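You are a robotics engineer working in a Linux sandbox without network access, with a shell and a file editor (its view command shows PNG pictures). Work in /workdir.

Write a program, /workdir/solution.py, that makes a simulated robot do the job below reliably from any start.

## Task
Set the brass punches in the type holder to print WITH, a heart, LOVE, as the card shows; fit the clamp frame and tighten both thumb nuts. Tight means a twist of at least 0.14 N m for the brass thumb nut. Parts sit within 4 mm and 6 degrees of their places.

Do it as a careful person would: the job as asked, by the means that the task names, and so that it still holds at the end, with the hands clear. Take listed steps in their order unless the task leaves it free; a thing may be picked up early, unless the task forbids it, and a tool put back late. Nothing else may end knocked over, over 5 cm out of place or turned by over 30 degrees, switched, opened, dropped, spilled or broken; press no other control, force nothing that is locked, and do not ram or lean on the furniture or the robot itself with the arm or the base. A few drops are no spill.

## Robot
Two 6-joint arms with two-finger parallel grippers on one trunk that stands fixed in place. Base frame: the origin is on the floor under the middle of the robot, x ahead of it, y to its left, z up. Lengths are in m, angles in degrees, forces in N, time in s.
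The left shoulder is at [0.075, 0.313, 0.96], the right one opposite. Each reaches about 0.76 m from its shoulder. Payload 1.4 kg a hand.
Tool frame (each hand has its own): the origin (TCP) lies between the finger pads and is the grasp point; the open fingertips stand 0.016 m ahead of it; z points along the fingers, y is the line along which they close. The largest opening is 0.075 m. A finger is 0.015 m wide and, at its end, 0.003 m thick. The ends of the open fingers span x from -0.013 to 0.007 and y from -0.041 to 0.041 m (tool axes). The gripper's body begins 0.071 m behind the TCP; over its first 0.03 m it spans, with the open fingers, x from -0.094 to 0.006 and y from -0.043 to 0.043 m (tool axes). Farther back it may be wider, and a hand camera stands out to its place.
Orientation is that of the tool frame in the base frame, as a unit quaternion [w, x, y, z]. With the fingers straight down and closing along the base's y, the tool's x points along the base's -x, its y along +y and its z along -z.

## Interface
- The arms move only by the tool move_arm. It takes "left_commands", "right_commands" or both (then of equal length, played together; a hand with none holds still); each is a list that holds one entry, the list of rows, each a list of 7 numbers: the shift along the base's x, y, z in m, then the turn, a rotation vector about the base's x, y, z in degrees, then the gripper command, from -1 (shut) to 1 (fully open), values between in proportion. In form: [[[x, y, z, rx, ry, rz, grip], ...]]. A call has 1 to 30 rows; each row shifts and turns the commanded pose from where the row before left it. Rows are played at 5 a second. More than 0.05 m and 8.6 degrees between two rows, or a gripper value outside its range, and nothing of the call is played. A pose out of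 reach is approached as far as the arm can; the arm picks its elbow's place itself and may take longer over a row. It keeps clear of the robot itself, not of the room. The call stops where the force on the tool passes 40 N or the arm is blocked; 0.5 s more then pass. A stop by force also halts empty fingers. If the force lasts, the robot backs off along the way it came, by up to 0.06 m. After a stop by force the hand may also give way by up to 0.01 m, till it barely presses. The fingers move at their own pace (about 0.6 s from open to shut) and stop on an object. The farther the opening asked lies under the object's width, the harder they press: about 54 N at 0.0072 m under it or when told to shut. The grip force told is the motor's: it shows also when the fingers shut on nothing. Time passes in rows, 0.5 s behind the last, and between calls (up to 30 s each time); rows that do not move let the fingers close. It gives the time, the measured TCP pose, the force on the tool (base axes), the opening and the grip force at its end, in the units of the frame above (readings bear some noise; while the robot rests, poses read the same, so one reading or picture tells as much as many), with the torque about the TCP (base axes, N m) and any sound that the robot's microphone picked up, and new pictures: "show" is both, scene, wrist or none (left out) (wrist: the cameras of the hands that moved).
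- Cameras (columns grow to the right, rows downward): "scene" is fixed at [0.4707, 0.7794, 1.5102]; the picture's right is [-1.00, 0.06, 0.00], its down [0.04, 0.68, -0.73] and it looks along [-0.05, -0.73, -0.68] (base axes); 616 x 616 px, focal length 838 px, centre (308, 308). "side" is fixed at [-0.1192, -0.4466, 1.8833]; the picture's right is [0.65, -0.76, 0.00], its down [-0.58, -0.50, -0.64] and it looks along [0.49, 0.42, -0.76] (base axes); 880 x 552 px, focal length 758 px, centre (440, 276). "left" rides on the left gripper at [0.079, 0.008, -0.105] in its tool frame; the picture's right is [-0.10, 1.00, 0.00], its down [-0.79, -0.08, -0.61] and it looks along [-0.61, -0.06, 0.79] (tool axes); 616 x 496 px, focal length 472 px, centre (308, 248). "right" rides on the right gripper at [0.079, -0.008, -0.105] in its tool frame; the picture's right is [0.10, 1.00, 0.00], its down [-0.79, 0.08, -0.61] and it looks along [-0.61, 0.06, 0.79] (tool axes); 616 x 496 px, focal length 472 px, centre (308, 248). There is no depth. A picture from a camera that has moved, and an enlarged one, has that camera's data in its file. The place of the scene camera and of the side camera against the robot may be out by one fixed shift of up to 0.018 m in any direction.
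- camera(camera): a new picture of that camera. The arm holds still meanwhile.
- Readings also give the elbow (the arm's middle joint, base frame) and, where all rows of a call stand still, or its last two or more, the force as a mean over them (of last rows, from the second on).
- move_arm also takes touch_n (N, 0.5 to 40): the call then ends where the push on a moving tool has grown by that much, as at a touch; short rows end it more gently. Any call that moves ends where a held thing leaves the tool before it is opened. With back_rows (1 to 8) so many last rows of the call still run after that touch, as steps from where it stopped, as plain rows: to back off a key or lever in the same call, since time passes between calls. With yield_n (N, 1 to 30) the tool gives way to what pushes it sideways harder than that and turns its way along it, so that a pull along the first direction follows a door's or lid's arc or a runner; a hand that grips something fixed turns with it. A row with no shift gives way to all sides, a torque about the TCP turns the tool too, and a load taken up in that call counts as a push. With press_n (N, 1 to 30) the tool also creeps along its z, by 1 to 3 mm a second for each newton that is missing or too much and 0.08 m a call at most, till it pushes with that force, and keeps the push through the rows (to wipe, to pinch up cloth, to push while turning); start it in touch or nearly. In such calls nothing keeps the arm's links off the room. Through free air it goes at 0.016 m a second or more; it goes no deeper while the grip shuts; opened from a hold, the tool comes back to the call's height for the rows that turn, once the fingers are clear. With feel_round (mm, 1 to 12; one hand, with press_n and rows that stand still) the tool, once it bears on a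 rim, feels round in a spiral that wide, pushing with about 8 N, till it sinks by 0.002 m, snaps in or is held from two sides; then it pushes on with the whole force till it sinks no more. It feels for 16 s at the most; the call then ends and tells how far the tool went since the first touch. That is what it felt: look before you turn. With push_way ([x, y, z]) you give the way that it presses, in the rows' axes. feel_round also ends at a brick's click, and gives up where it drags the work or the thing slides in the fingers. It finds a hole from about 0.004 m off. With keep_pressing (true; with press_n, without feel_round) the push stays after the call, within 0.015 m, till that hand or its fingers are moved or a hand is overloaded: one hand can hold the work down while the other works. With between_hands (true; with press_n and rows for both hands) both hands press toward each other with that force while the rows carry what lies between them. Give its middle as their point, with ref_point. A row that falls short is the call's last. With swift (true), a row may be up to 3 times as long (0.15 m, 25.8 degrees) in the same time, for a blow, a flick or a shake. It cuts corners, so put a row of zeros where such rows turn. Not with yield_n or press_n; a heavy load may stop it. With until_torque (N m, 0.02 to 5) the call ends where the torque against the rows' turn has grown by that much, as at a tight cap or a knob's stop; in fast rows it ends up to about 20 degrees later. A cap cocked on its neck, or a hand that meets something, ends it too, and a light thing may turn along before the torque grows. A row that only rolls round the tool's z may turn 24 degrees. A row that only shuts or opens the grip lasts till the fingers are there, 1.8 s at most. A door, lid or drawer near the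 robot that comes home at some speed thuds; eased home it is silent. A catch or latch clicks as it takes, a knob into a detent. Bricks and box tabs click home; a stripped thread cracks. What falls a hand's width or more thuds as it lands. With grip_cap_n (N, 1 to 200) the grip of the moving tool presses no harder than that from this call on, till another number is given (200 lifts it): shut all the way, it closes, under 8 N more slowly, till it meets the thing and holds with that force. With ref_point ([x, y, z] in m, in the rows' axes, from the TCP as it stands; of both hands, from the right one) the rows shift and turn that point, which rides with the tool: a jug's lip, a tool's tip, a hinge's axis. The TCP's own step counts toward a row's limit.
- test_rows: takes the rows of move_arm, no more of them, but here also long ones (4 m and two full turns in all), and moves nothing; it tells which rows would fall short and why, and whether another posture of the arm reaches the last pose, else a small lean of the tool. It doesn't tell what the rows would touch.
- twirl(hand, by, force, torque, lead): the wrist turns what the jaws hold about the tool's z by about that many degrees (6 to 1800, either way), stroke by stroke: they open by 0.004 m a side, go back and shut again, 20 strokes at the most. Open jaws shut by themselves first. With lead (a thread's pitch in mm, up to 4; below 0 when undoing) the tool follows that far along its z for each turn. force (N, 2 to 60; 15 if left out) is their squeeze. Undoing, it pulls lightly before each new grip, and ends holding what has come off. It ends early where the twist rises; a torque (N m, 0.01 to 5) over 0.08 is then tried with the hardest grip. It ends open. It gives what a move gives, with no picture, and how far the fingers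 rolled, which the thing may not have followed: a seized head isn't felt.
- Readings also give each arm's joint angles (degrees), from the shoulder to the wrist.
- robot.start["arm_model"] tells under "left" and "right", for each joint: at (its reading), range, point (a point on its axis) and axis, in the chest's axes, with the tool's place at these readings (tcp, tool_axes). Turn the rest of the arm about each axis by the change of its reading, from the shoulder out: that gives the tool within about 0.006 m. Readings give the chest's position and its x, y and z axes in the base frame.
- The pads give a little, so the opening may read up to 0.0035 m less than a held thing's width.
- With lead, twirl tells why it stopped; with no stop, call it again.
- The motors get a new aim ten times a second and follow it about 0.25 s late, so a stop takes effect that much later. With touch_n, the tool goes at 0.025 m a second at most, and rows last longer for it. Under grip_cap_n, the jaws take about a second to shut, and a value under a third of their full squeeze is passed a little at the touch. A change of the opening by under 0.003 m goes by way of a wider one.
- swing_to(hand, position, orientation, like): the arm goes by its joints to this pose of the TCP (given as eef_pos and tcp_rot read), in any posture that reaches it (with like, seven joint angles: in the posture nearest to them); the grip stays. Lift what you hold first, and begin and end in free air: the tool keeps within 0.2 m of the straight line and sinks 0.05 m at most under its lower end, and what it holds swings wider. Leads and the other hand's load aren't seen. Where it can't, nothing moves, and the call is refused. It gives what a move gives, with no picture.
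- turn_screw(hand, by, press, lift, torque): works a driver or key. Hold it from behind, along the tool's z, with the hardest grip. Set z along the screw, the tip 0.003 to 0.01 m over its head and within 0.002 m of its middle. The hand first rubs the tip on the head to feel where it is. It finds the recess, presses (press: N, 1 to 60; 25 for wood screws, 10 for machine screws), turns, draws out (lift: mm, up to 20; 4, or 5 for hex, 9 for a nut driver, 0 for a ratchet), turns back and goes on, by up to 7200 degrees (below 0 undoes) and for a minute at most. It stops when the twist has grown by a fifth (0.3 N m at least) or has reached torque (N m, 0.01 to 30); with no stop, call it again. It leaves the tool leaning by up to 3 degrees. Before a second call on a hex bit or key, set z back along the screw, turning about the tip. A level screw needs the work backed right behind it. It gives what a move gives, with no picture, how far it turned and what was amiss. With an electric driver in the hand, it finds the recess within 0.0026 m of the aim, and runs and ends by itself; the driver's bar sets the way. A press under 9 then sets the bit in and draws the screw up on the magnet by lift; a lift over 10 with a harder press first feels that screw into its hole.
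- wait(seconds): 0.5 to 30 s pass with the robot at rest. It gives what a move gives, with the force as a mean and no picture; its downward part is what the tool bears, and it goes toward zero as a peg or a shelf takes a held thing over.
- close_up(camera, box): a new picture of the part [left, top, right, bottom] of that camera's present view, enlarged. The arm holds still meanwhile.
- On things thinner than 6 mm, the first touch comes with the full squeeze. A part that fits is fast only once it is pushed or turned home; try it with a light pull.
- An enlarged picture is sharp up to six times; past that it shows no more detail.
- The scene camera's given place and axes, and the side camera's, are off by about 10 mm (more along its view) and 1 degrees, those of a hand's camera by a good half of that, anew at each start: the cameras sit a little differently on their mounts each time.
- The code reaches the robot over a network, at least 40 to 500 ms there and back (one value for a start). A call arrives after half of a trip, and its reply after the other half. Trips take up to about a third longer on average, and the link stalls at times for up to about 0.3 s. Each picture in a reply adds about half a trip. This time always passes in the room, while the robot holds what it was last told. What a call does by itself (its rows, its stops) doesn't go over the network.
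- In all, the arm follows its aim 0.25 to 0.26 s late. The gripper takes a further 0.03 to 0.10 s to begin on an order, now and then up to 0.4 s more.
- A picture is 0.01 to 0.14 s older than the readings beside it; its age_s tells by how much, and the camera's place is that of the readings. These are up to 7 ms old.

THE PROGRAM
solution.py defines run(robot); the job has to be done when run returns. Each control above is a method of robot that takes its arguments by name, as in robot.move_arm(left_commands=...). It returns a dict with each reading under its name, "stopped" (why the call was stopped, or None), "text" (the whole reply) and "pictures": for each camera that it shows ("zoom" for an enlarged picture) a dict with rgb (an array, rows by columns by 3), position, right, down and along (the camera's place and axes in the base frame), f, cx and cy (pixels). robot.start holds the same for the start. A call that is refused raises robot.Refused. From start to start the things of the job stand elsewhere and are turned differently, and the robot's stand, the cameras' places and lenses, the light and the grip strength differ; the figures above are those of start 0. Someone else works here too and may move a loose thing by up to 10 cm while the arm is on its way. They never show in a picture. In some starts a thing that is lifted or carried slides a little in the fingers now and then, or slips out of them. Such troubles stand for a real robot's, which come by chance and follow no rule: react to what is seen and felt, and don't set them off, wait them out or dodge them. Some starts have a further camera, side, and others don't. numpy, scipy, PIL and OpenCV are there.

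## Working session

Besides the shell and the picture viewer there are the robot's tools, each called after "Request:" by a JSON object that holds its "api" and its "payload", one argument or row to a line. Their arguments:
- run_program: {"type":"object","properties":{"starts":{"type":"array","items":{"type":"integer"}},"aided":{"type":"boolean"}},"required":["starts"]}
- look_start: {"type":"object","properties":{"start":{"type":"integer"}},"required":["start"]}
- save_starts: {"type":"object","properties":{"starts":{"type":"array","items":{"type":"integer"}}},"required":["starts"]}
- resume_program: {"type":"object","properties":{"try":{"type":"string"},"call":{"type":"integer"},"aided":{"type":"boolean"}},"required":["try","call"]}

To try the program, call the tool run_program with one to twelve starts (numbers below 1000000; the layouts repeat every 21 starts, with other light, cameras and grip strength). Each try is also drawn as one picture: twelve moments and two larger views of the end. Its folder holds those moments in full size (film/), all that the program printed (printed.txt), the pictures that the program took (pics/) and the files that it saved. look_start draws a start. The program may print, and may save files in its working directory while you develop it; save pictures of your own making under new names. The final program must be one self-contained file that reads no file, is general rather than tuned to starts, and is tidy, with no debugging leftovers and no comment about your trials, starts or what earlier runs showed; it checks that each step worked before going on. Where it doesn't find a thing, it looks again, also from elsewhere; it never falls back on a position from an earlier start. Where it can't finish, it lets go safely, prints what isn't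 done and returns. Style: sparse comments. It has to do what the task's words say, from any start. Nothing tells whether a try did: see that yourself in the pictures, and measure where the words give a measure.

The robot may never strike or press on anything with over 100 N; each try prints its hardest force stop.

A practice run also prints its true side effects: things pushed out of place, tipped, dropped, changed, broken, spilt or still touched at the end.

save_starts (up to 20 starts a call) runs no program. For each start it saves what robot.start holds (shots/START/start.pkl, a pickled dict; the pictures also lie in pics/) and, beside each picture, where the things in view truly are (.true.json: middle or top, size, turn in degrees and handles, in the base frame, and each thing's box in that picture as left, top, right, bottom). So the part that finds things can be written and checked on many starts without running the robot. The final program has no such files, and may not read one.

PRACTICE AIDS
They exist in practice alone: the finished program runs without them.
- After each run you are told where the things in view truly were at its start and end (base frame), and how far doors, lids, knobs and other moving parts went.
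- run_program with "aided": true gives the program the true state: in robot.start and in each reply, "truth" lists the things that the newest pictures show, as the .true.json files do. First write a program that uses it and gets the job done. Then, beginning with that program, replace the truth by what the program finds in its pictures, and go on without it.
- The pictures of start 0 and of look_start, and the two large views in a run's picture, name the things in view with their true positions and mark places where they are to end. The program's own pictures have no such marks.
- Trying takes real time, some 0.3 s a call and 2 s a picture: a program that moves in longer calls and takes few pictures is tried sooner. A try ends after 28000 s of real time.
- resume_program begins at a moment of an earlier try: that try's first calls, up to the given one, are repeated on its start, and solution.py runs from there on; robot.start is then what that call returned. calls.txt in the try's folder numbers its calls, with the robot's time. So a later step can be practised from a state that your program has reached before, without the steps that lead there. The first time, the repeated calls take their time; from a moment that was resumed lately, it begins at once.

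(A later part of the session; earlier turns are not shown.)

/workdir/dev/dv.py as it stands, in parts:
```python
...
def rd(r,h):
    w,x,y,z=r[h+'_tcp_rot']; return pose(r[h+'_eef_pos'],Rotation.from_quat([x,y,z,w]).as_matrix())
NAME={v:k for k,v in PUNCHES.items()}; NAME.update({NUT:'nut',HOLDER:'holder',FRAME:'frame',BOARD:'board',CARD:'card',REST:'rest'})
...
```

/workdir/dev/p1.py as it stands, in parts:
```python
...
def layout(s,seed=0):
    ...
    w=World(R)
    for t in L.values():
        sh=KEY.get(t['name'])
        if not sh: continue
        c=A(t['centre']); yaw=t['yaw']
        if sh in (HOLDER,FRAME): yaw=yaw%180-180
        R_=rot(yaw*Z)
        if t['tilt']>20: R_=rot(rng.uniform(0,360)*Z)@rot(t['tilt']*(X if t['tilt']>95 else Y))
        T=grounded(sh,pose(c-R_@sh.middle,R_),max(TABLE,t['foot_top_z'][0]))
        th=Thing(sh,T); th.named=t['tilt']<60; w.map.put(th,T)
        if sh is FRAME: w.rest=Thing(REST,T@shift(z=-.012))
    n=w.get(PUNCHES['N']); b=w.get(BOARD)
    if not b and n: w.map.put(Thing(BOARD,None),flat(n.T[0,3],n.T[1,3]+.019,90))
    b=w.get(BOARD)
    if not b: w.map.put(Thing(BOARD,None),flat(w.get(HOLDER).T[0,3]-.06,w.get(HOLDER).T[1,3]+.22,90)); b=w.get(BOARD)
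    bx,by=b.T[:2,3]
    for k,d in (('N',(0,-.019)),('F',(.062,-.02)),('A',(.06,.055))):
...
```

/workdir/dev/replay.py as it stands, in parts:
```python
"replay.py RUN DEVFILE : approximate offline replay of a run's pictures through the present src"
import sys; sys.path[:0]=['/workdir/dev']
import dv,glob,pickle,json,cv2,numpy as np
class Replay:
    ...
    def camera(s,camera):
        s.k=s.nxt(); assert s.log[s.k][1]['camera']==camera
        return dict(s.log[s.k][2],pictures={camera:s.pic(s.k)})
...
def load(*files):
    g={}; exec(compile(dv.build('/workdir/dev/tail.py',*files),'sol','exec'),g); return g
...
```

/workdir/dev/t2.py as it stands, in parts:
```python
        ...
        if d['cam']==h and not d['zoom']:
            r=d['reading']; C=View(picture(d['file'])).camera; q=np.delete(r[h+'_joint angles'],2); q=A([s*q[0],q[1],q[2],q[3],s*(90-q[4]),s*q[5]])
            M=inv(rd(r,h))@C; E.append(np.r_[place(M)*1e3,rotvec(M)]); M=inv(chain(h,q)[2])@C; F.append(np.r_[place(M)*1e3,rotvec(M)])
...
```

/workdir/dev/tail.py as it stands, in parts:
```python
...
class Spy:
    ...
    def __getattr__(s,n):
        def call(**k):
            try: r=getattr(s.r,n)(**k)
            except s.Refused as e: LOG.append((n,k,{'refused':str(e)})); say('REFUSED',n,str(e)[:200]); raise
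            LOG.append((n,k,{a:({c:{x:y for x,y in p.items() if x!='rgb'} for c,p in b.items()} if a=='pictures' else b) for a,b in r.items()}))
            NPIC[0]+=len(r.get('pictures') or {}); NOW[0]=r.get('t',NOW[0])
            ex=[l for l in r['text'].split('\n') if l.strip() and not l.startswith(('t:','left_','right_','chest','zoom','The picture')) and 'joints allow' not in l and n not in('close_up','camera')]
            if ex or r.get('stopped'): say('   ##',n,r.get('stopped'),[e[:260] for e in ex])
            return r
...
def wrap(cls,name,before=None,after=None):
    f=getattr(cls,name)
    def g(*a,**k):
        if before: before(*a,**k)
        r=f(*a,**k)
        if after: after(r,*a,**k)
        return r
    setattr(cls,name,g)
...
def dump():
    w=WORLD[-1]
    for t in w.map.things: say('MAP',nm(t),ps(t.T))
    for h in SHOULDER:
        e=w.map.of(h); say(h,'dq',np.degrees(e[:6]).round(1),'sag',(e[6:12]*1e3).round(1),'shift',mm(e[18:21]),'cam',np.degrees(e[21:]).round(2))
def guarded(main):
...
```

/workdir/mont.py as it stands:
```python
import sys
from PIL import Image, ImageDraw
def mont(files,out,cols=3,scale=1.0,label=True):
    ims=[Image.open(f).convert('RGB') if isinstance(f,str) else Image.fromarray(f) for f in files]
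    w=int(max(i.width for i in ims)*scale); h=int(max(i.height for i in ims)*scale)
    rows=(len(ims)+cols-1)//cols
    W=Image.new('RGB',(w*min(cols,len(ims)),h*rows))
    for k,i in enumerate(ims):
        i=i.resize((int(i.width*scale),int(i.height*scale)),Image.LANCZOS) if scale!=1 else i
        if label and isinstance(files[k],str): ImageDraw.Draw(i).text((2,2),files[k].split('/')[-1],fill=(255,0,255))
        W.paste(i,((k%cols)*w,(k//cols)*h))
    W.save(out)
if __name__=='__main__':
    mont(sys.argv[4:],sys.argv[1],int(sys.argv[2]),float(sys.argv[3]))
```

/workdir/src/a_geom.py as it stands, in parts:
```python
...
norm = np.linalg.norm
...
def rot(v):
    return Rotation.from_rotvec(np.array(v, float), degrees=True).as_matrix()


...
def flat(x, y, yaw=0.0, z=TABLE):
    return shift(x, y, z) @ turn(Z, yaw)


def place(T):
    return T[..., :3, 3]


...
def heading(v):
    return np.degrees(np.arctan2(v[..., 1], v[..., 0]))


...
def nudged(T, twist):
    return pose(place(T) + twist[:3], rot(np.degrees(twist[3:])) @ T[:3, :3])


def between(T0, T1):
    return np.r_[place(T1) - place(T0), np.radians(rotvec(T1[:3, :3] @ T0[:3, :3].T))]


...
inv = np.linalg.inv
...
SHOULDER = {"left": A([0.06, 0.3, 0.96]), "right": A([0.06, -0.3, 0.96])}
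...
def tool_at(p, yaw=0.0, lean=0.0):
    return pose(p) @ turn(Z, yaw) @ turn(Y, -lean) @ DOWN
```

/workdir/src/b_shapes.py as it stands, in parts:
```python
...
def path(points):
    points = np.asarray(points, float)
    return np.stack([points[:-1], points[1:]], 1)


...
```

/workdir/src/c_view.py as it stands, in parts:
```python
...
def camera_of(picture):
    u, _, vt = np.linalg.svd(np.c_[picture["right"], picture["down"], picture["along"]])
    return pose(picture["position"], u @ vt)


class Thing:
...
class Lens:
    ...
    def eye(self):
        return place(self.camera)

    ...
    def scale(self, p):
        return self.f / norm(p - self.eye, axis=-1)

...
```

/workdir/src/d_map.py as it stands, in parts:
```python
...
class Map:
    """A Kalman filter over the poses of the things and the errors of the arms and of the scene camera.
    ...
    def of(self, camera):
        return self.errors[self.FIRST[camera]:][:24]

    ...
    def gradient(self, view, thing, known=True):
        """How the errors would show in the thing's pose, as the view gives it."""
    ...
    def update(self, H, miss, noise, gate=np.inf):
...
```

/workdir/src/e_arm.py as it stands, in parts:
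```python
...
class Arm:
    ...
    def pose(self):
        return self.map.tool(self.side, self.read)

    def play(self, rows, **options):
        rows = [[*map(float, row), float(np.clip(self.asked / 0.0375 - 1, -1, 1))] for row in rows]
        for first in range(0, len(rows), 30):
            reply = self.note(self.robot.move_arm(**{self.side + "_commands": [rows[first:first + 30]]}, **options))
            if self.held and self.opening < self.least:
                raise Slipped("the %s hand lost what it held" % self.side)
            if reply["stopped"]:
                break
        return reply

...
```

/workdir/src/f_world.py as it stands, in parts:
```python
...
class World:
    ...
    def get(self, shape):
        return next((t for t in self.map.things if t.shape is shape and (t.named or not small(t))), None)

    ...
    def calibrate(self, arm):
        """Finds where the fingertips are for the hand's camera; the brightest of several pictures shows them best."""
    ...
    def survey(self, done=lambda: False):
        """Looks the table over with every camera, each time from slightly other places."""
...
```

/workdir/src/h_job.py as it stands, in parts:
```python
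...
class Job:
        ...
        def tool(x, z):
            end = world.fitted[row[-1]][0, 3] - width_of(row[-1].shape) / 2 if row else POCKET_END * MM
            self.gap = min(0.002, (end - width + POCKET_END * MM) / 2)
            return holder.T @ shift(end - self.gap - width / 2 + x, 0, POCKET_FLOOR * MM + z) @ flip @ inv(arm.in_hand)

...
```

View /workdir/v/m.png

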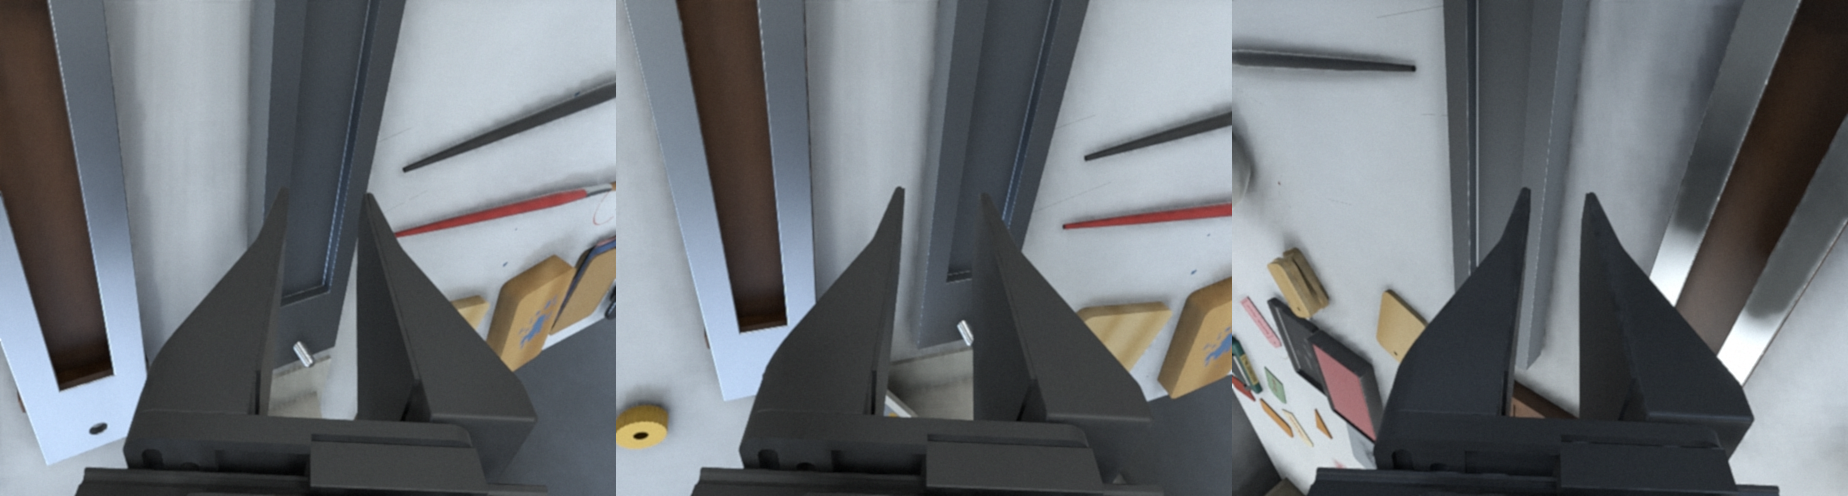

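```bash
cd /workdir; cat > dev/obs_dump.py <<'E'
OBS=[]
def _o(s,v,t,f):
    rel=inv(v.camera)@f.T; R6=np.kron(np.eye(2),v.camera[:3,:3].T)
    OBS.append(dict(cam=v.name,given=v.given,rel=rel,cov=R6@f.covariance@R6.T,name=NAME[t.shape],named=f.letter>.85,sup=f.support,scale=v.scale(f.middle),share=f.share,mid=f.middle,pic=NPIC[0]))
wrap(Map,'observe',before=_o)
def main(robot):
    import sys
    w=World(robot)
    for a in w.arms.values(): w.calibrate(a)
    w.survey(); T={}
    for c in robot.r.log:
        for t in c[2].get('truth',[]): T.setdefault((t['name'],round(t['centre'][1],2)),t)
    pickle.dump((OBS,list(T.values()),{h:(a.mount,a.given_mount) for h,a in w.arms.items()}),open('/workdir/v/obs_%s.pkl'%sys.argv[1].split('/')[-1],'wb'))
run=guarded(main)
E
export OMP_NUM_THREADS=1 OPENBLAS_NUM_THREADS=1; cd v; (for s in 013_start0 013_start3 014_start0; do python ../dev/replay.py ../runs/$s ../dev/obs_dump.py; done) > a.txt 2>&1 & (for s in 013_start5 013_start17; do python ../dev/replay.py ../runs/$s ../dev/obs_dump.py; done) > b.txt 2>&1; wait; grep -iE 'error|cpu' a.txt b.txt
cat > ../dev/t8.py <<'E'
import sys; sys.path[:0]=['/workdir/dev']
from dv import *
SH={v:k for k,v in NAME.items()}
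for f in sorted(glob.glob('/workdir/v/obs_*.pkl')):
    O,TR,M=pickle.load(open(f,'rb')); m=Map(); th={}; rows=[]
    class V: pass
    def cam(o):
        v=V(); v.name=o['cam']
        if v.name=='scene': v.camera=nudged(o['given'],m.of('scene'))
        else:
            mo,g=M[v.name]; tool=m.tool(v.name,o['given']@inv(g)); v.camera=tool@pose(R=rot(np.degrees(m.of(v.name)[21:])))@mo; v.hand=Thing(None,tool)
        v.eye=place(v.camera); return v
    def truth(o):
        c=[q for q in TR if o['name'].lower() in q['name'].split() and 'rest' not in q['name'] and q['tilt']<1 and norm(q['centre']-o['mid'])<.04]
        if not c: return None
        q=c[0]; y=heading((cam(o).camera@o['rel'])[:3,0]); yaw=y if o['name']=='nut' else y-((y-q['yaw']+90)%180-90)
        return flat(*q['centre'][:2],yaw,q['foot_top_z'][0])
    def miss(o):
        v=cam(o); T=truth(o); R6=np.kron(np.eye(2),v.camera[:3,:3])
        return v,T,between(v.camera@o['rel'],T),R6@o['cov']@R6.T+np.diag([4e-4]*3+[5e-3]*3)**2
    O=[o for o in O if truth(o) is not None]
    for o in O:
        if o['name'] in('card','frame','holder') or o['sup']<.7: continue
        v,T,d,N=miss(o); m.update(m.gradient(v,Thing(None,T),False),d,N)
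    print(f[-14:-4])
    for h in SHOULDER:
        e=m.of(h); print('  ',h[0],'dq',np.degrees(e[:6]).round(1),'sag',(e[7:10]*1e3).round(1),'cam',np.degrees(e[21:]).round(1),'tcp err',mm if 0 else (between(tool_at(SHOULDER[h]*[1,1,0]+[.42,0,.78]),m.tool(h,tool_at(SHOULDER[h]*[1,1,0]+[.42,0,.78])))*np.repeat([1e3,57.3],3)).round(1))
    out=[]
    for o in O:
        v,T,d,N=miss(o); c=d@np.linalg.solve(N,d)
        if o['cam']!='scene' or c>15: out.append('%s%s(%.0f|%.1f %.0fmm %.1f°)'%(o['cam'][0],o['name'][:3],c,o['sup'],norm(d[:3])*1e3,np.degrees(norm(d[3:]))))
    print('    ',' '.join(out))
E
python ../dev/t8.py
```

```text
a.txt:calls 53 pics 33 t 67.2 cpu 33
a.txt:calls 48 pics 28 t 92.7 cpu 26
a.txt:calls 51 pics 31 t 78.2 cpu 26
b.txt:calls 47 pics 27 t 83.2 cpu 23
b.txt:calls 51 pics 31 t 98.7 cpu 45
013_start0
   l dq [-0.6 -3.1  2.8 -3.9  0.9 -2.1] sag [0.4 1.4 1.6] cam [ 0.6  0.  -0.4] tcp err [ 6.6 -2.7  7.9  0.8 -3.7  1.6]
   r dq [-2.3 -0.  -0.1  2.8  1.7  2.2] sag [-0.4 -2.  -2. ] cam [0.5 0.7 0.1] tcp err [-8.3 -8.9  7.   1.7  2.  -4.6]
     sO(22|0.9 8mm 0.7°) lT(78|0.8 6mm 1.1°) lboa(20|0.9 4mm 0.8°) lfra(5|0.8 3mm 0.7°) lhol(12|0.7 6mm 0.8°) lhea(65|0.8 9mm 1.0°) lA(25|0.7 5mm 0.5°) lfra(26|0.8 10mm 0.7°) lhol(32|0.8 9mm 0.8°) lboa(78|0.9 9mm 0.5°) lfra(12|0.8 8mm 0.4°) lboa(15|0.7 5mm 0.5°) rnut(28|0.7 11mm 1.1°) rfra(65|0.7 6mm 3.3°) rcar(51|0.8 14mm 3.7°) rnut(23|0.8 8mm 1.1°) rfra(20|0.7 3mm 4.3°) rnut(22|0.8 6mm 1.9°) rboa(6|0.7 3mm 3.0°) rcar(5|0.9 9mm 2.1°)
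13_start17
   l dq [-0.3 -1.8  0.8 -3.  -0.2  0.6] sag [-1.1  4.9  4.2] cam [-0.4 -0.1  0.2] tcp err [ 7.8 -3.   9.7 -0.2 -3.5 -0.9]
   r dq [ 0.7 -1.   0.5 -2.4  0.4 -2.4] sag [-0.9  2.9  1.1] cam [ 0.2 -0.9 -0.4] tcp err [ 7.5  4.8  5.   0.4 -2.8  3.1]
     sI(17|0.8 15mm 0.7°) lboa(6|0.9 5mm 3.7°) lT(61|0.9 7mm 0.7°) lboa(10|0.9 5mm 0.1°) lhol(1|0.8 10mm 0.4°) lA(9|0.8 2mm 0.7°) lE(22|0.7 6mm 0.6°) lO(45|0.9 7mm 1.0°) lboa(11|0.8 3mm 0.3°) lfra(7|0.9 7mm 0.6°) lhol(14|0.7 7mm 0.5°) lN(40|0.9 5mm 0.7°) lE(24|0.8 4mm 0.8°) lboa(35|0.7 4mm 0.5°) lfra(15|0.9 7mm 0.4°) lhol(17|0.8 8mm 0.5°) rfra(15|0.7 10mm 3.0°) rhol(23|0.6 5mm 2.6°) rboa(11|0.9 11mm 0.5°) rfra(41|0.8 8mm 0.3°) rhol(27|0.8 14mm 0.9°) rboa(9|0.9 5mm 0.5°) rfra(1|0.9 7mm 0.6°) rboa(2|1.0 3mm 0.7°) rfra(7|0.9 6mm 0.5°) rhol(8|0.8 9mm 1.0°)
013_start3
   l dq [ 0.7 -0.2 -1.4  1.4 -0.6 -1.7] sag [0.4 2.6 3.5] cam [ 0.3  0.4 -0.3] tcp err [-1.7  2.3  4.3 -0.6  0.7  2.4]
   r dq [-0.7 -0.3 -1.2  0.1 -0.   0.2] sag [-0.6  4.2  4.8] cam [-0.1 -0.1  0.1] tcp err [ 2.7 -5.4  6.5 -0.1 -0.7 -0.9]
     sH(23|0.9 4mm 2.1°) sH(15|0.9 3mm 1.9°) lboa(3|0.9 2mm 0.9°) lV(13|0.8 3mm 0.9°) lT(10|0.8 3mm 0.5°) lF(7|0.6 1mm 0.9°) lboa(3|0.7 1mm 0.4°) lhol(114|0.6 29mm 1.5°) lboa(3|1.0 1mm 0.4°) lfra(35|0.7 5mm 1.4°) lhol(112|0.6 17mm 1.1°) lboa(6|0.9 2mm 0.6°) lfra(17|0.8 3mm 1.4°) lboa(8|0.9 2mm 0.4°) rfra(0|0.7 2mm 0.2°) rhol(7|0.6 10mm 1.1°) rnut(6|0.8 3mm 1.0°) rfra(8|0.8 3mm 0.8°) rhol(3|0.8 3mm 0.9°) rcar(11|0.7 8mm 0.9°) rboa(8|0.8 4mm 0.4°) rfra(1|0.8 3mm 0.5°) rhol(1|0.8 5mm 0.4°) rboa(4|0.9 3mm 0.9°) rfra(25|0.8 4mm 0.9°) rfra(2|0.8 5mm 1.1°) rcar(5|0.9 8mm 0.9°)
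013_start5
   l dq [-0.1 -3.3  3.3 -4.2 -0.5  1. ] sag [1.2 1.2 1.6] cam [ 0.2 -0.4  0.1] tcp err [ 5.3 -1.1  3.7 -0.5 -3.2 -1.1]
   r dq [-0.6  0.2 -0.2 -0.7  0.8  4.8] sag [-2.8  3.4  2.9] cam [-0.3 -0.2  0.6] tcp err [ 3.9  1.   8.3  0.8 -1.5 -5.5]
     sL(27|0.9 2mm 2.0°) lboa(25|0.7 7mm 3.5°) lO(264|0.5 18mm 2.0°) lboa(24|0.8 7mm 0.7°) lN(84|0.8 9mm 0.5°) lboa(78|0.7 16mm 0.8°) lfra(37|0.8 12mm 0.4°) lhol(31|0.7 12mm 0.9°) lboa(23|1.0 7mm 1.0°) lfra(17|0.8 9mm 0.6°) rhol(2|0.7 7mm 1.7°) rcar(8|0.7 29mm 3.4°) rnut(10|0.8 1mm 1.2°) rboa(1|0.9 9mm 1.7°) rfra(7|0.6 4mm 1.5°) rhol(1|0.5 7mm 0.6°) rcar(6|0.8 9mm 1.1°) rboa(9|0.7 6mm 0.7°) rfra(7|0.6 2mm 2.0°) rhol(11|0.6 4mm 1.9°) rboa(6|0.9 3mm 0.9°) rfra(9|0.7 4mm 1.0°) rcar(3|0.9 9mm 0.6°)
014_start0
   l dq [ 1.3 -1.5  1.2 -3.9 -1.6 -0.9] sag [-3.   5.7  4.4] cam [-0.9 -0.4  0.2] tcp err [11.5  2.3 12.8 -1.6 -4.6  2.1]
   r dq [-1.4 -0.9  0.1  1.9  0.3  1.4] sag [2.4 0.1 0.4] cam [-0.2  0.2  0.2] tcp err [-10.9  -8.6  -2.9   0.3   2.7  -2.8]
     sO(22|0.9 8mm 0.7°) lboa(32|0.9 7mm 4.1°) lfra(36|0.8 18mm 1.6°) lhol(41|0.8 10mm 1.8°) lboa(44|0.9 6mm 0.8°) lfra(6|0.8 4mm 0.8°) lhol(18|0.7 6mm 1.1°) lhea(88|0.8 11mm 1.4°) lA(10|0.7 3mm 0.2°) lboa(49|0.9 7mm 0.7°) lboa(166|0.7 8mm 1.8°) lboa(18|0.9 12mm 1.4°) lfra(25|0.9 8mm 1.3°) rW(23|0.8 2mm 0.8°) rnut(14|0.8 2mm 2.0°) rnut(2|0.8 1mm 1.1°) rboa(6|1.0 8mm 2.4°) rcar(36|0.7 15mm 2.0°) rcar(24|0.8 7mm 2.6°) rcar(5|0.9 4mm 2.2°)
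```

```bash
cd /workdir/dev; python - <<'E'
from dv import *
for run in ('014_start0','013_start5'):
    log,start=pickle.load(open('../runs/%s/log.pkl'%run,'rb')); last=None
    for k,c in enumerate(log):
        if c[0]=='move_arm': last=c
        if c[0]=='camera' and c[1]['camera']!='scene' and k<52:
            h=c[1]['camera']; p=c[2]['pictures'][h]; g=inv(rd(start,h))@camera_of(start['pictures'][h])
            d=between(rd(last[2],h),camera_of(p)@inv(g))*np.repeat([1e3,57.3],3)
            print(run,k,h,'moved since reply',d.round(1),'age',p.get('age_s'),'q',np.round(last[2][h+'_joint angles']), [x for x in c[2] if x not in('text','pictures','truth')] if k<4 else '')
E
```

```text
014_start0 2 left moved since reply [ 0.3 -0.4  0.  -0.   0.   0.1] age 0.04 q [25. 23.  0. 79. 78. 90. -0.] ['stopped', 'taken']
014_start0 4 left moved since reply [-0.2 -0.1 -0.  -0.   0.   0.2] age 0.036 q [ 5. 18.  0. 86. 72. 90.  0.] 
014_start0 7 right moved since reply [ 0.3  0.5  0.2  0.  -0.  -0. ] age 0.023 q [25. 23.  0. 79. 78. 90. -1.] 
014_start0 9 right moved since reply [ 0.1  0.3  0.3 -0.1 -0.1  0. ] age 0.045 q [ 5. 18.  0. 86. 72. 90. -0.] 
014_start0 27 left moved since reply [ 0.1 -0.2 -0.2  0.  -0.   0.1] age 0.019 q [40.  9.  0. 98. 52. 90.  0.] 
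014_start0 29 left moved since reply [-0.1 -0.   0.2 -0.   0.   0.1] age 0.031 q [ 12.   7.   0. 102.  48.  90.  -2.] 
014_start0 32 left moved since reply [-0.3 -0.4 -0.2 -0.  -0.   0.1] age 0.021 q [-11.   2.   0. 107.  49.  90.  -1.] 
014_start0 34 left moved since reply [ 0.2 -0.5 -0.  -0.  -0.   0.1] age 0.034 q [ -5.   7.   0. 101.  75.  89.  -2.] 
014_start0 36 left moved since reply [ 0.4 -0.5 -0.2 -0.1  0.   0. ] age 0.045 q [40. 10.  0. 98. 76. 90. -2.] 
014_start0 39 right moved since reply [ 0.3  0.8  0.4  0.1 -0.1  0. ] age 0.043 q [40.  8.  0. 98. 52. 90. -0.] 
014_start0 44 right moved since reply [ 0.4  0.5  0.5  0.1 -0.1  0. ] age 0.046 q [ 13.   7.   0. 100.  47.  90.  -1.] 
014_start0 46 right moved since reply [ 0.2  0.1  0.6 -0.  -0.   0.1] age 0.027 q [-11.   4.   0. 103.  47.  90.  -2.] 
014_start0 48 right moved since reply [ 0.2 -0.1  0.1 -0.  -0.1  0. ] age 0.021 q [-4.  8.  0. 98. 73. 90. -3.] 
014_start0 50 right moved since reply [ 0.3  0.5  0.2  0.  -0.   0. ] age 0.033 q [40. 10.  0. 95. 74. 90. -3.] 
013_start5 2 left moved since reply [-0.2 -0.  -0.2 -0.1 -0.1  0. ] age 0.044 q [25. 23.  0. 80. 78. 90. -0.] ['stopped', 'taken']
013_start5 4 left moved since reply [-0.1 -0.2 -0.  -0.1 -0.1 -0. ] age 0.052 q [ 5. 17.  0. 86. 71. 90.  0.] 
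013_start5 7 right moved since reply [-0.7 -0.3  0.3  0.1  0.1 -0. ] age 0.026 q [25. 22.  0. 80. 78. 90.  0.] 
013_start5 9 right moved since reply [-0.1  0.2 -0.2  0.1  0.  -0.1] age 0.04 q [ 5. 18.  0. 86. 72. 90.  0.] 
013_start5 24 left moved since reply [ 0.   0.   0.  -0.1 -0.1  0. ] age 0.044 q [-10.  11.   0.  94.  70.  90.  -0.] 
013_start5 26 left moved since reply [-0.3  0.  -0.2 -0.   0.1 -0. ] age 0.049 q [ 10.   7.   0. 102.  48.  89.   1.] 
013_start5 29 left moved since reply [-0.5  0.5 -0.4  0.   0.1 -0.1] age 0.028 q [39. 11.  0. 97. 52. 89. -1.] 
013_start5 31 left moved since reply [-0.3 -0.3 -0.2 -0.1  0.1  0. ] age 0.046 q [39. 10.  0. 98. 75. 90. -0.] 
013_start5 33 left moved since reply [ 0.  -0.1 -0.  -0.1 -0.1 -0.1] age 0.048 q [ -5.   5.   0. 103.  76.  90.   1.] 
013_start5 36 right moved since reply [ 0.4  0.5 -0.   0.1 -0.  -0.1] age 0.039 q [-10.  11.   0.  94.  71.  90.  -0.] 
013_start5 40 right moved since reply [ 0.  -0.2 -0.   0.2  0.   0. ] age 0.036 q [ 10.   5.   0. 103.  49.  91.  -4.] 
013_start5 45 right moved since reply [ 0.1 -0.5 -0.3  0.1  0.1  0. ] age 0.048 q [41.  8.  0. 98. 52. 91. -4.] 
013_start5 48 right moved since reply [-0.4 -0.4  0.1  0.   0.1 -0. ] age 0.039 q [41. 10.  0. 97. 74. 91. -5.] 
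013_start5 50 right moved since reply [ 0.1  0.1  0.   0.   0.  -0. ] age 0.044 q [ -4.   5.   0. 102.  74.  90.  -5.] 
```

```bash
cd /workdir && ls && wc -l src/*.py dev/*.py && cat mk.sh
```

```text
dev
mk.sh
mont.py
pics
runs
shots
solution.py
src
start0
tools_list.py
v
   132 src/a_geom.py
   192 src/b_shapes.py
   300 src/c_view.py
   114 src/d_map.py
   108 src/e_arm.py
   273 src/f_world.py
   255 src/g_plan.py
   199 src/h_job.py
    45 dev/ba.py
    25 dev/ba2.py
    17 dev/card_dbg.py
    18 dev/col.py
    32 dev/dv.py
    31 dev/e1.py
    35 dev/e2.py
    36 dev/e3.py
    26 dev/err.py
    44 dev/exp_base.py
    38 dev/f1.py
    19 dev/f2.py
    20 dev/fing.py
    24 dev/glyph.py
    36 dev/jobtail.py
    24 dev/joint.py
    37 dev/kin.py
    22 dev/m2.py
    25 dev/m3.py
    36 dev/m4.py
    36 dev/m5.py
     8 dev/m6.py
    23 dev/m7.py
    26 dev/m_punch.py
    14 dev/obs_dump.py
    29 dev/ov.py
    68 dev/p1.py
    38 dev/replay.py
    12 dev/t1.py
    13 dev/t2.py
    19 dev/t3.py
    19 dev/t4.py
    18 dev/t5.py
    17 dev/t6.py
     9 dev/t7.py
    32 dev/t8.py
    61 dev/tail.py
   100 dev/vis0.py
    25 dev/x4.py
    41 dev/x5.py
    37 dev/xbase.py
     6 dev/y1.py
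     8 dev/y2.py
  2822 total
#!/bin/bash
# mk.sh [dev files...] : build solution.py
cat src/*.py "$@" > solution.py && python -c "import ast;ast.parse(open('solution.py').read())" && wc -l solution.py
```

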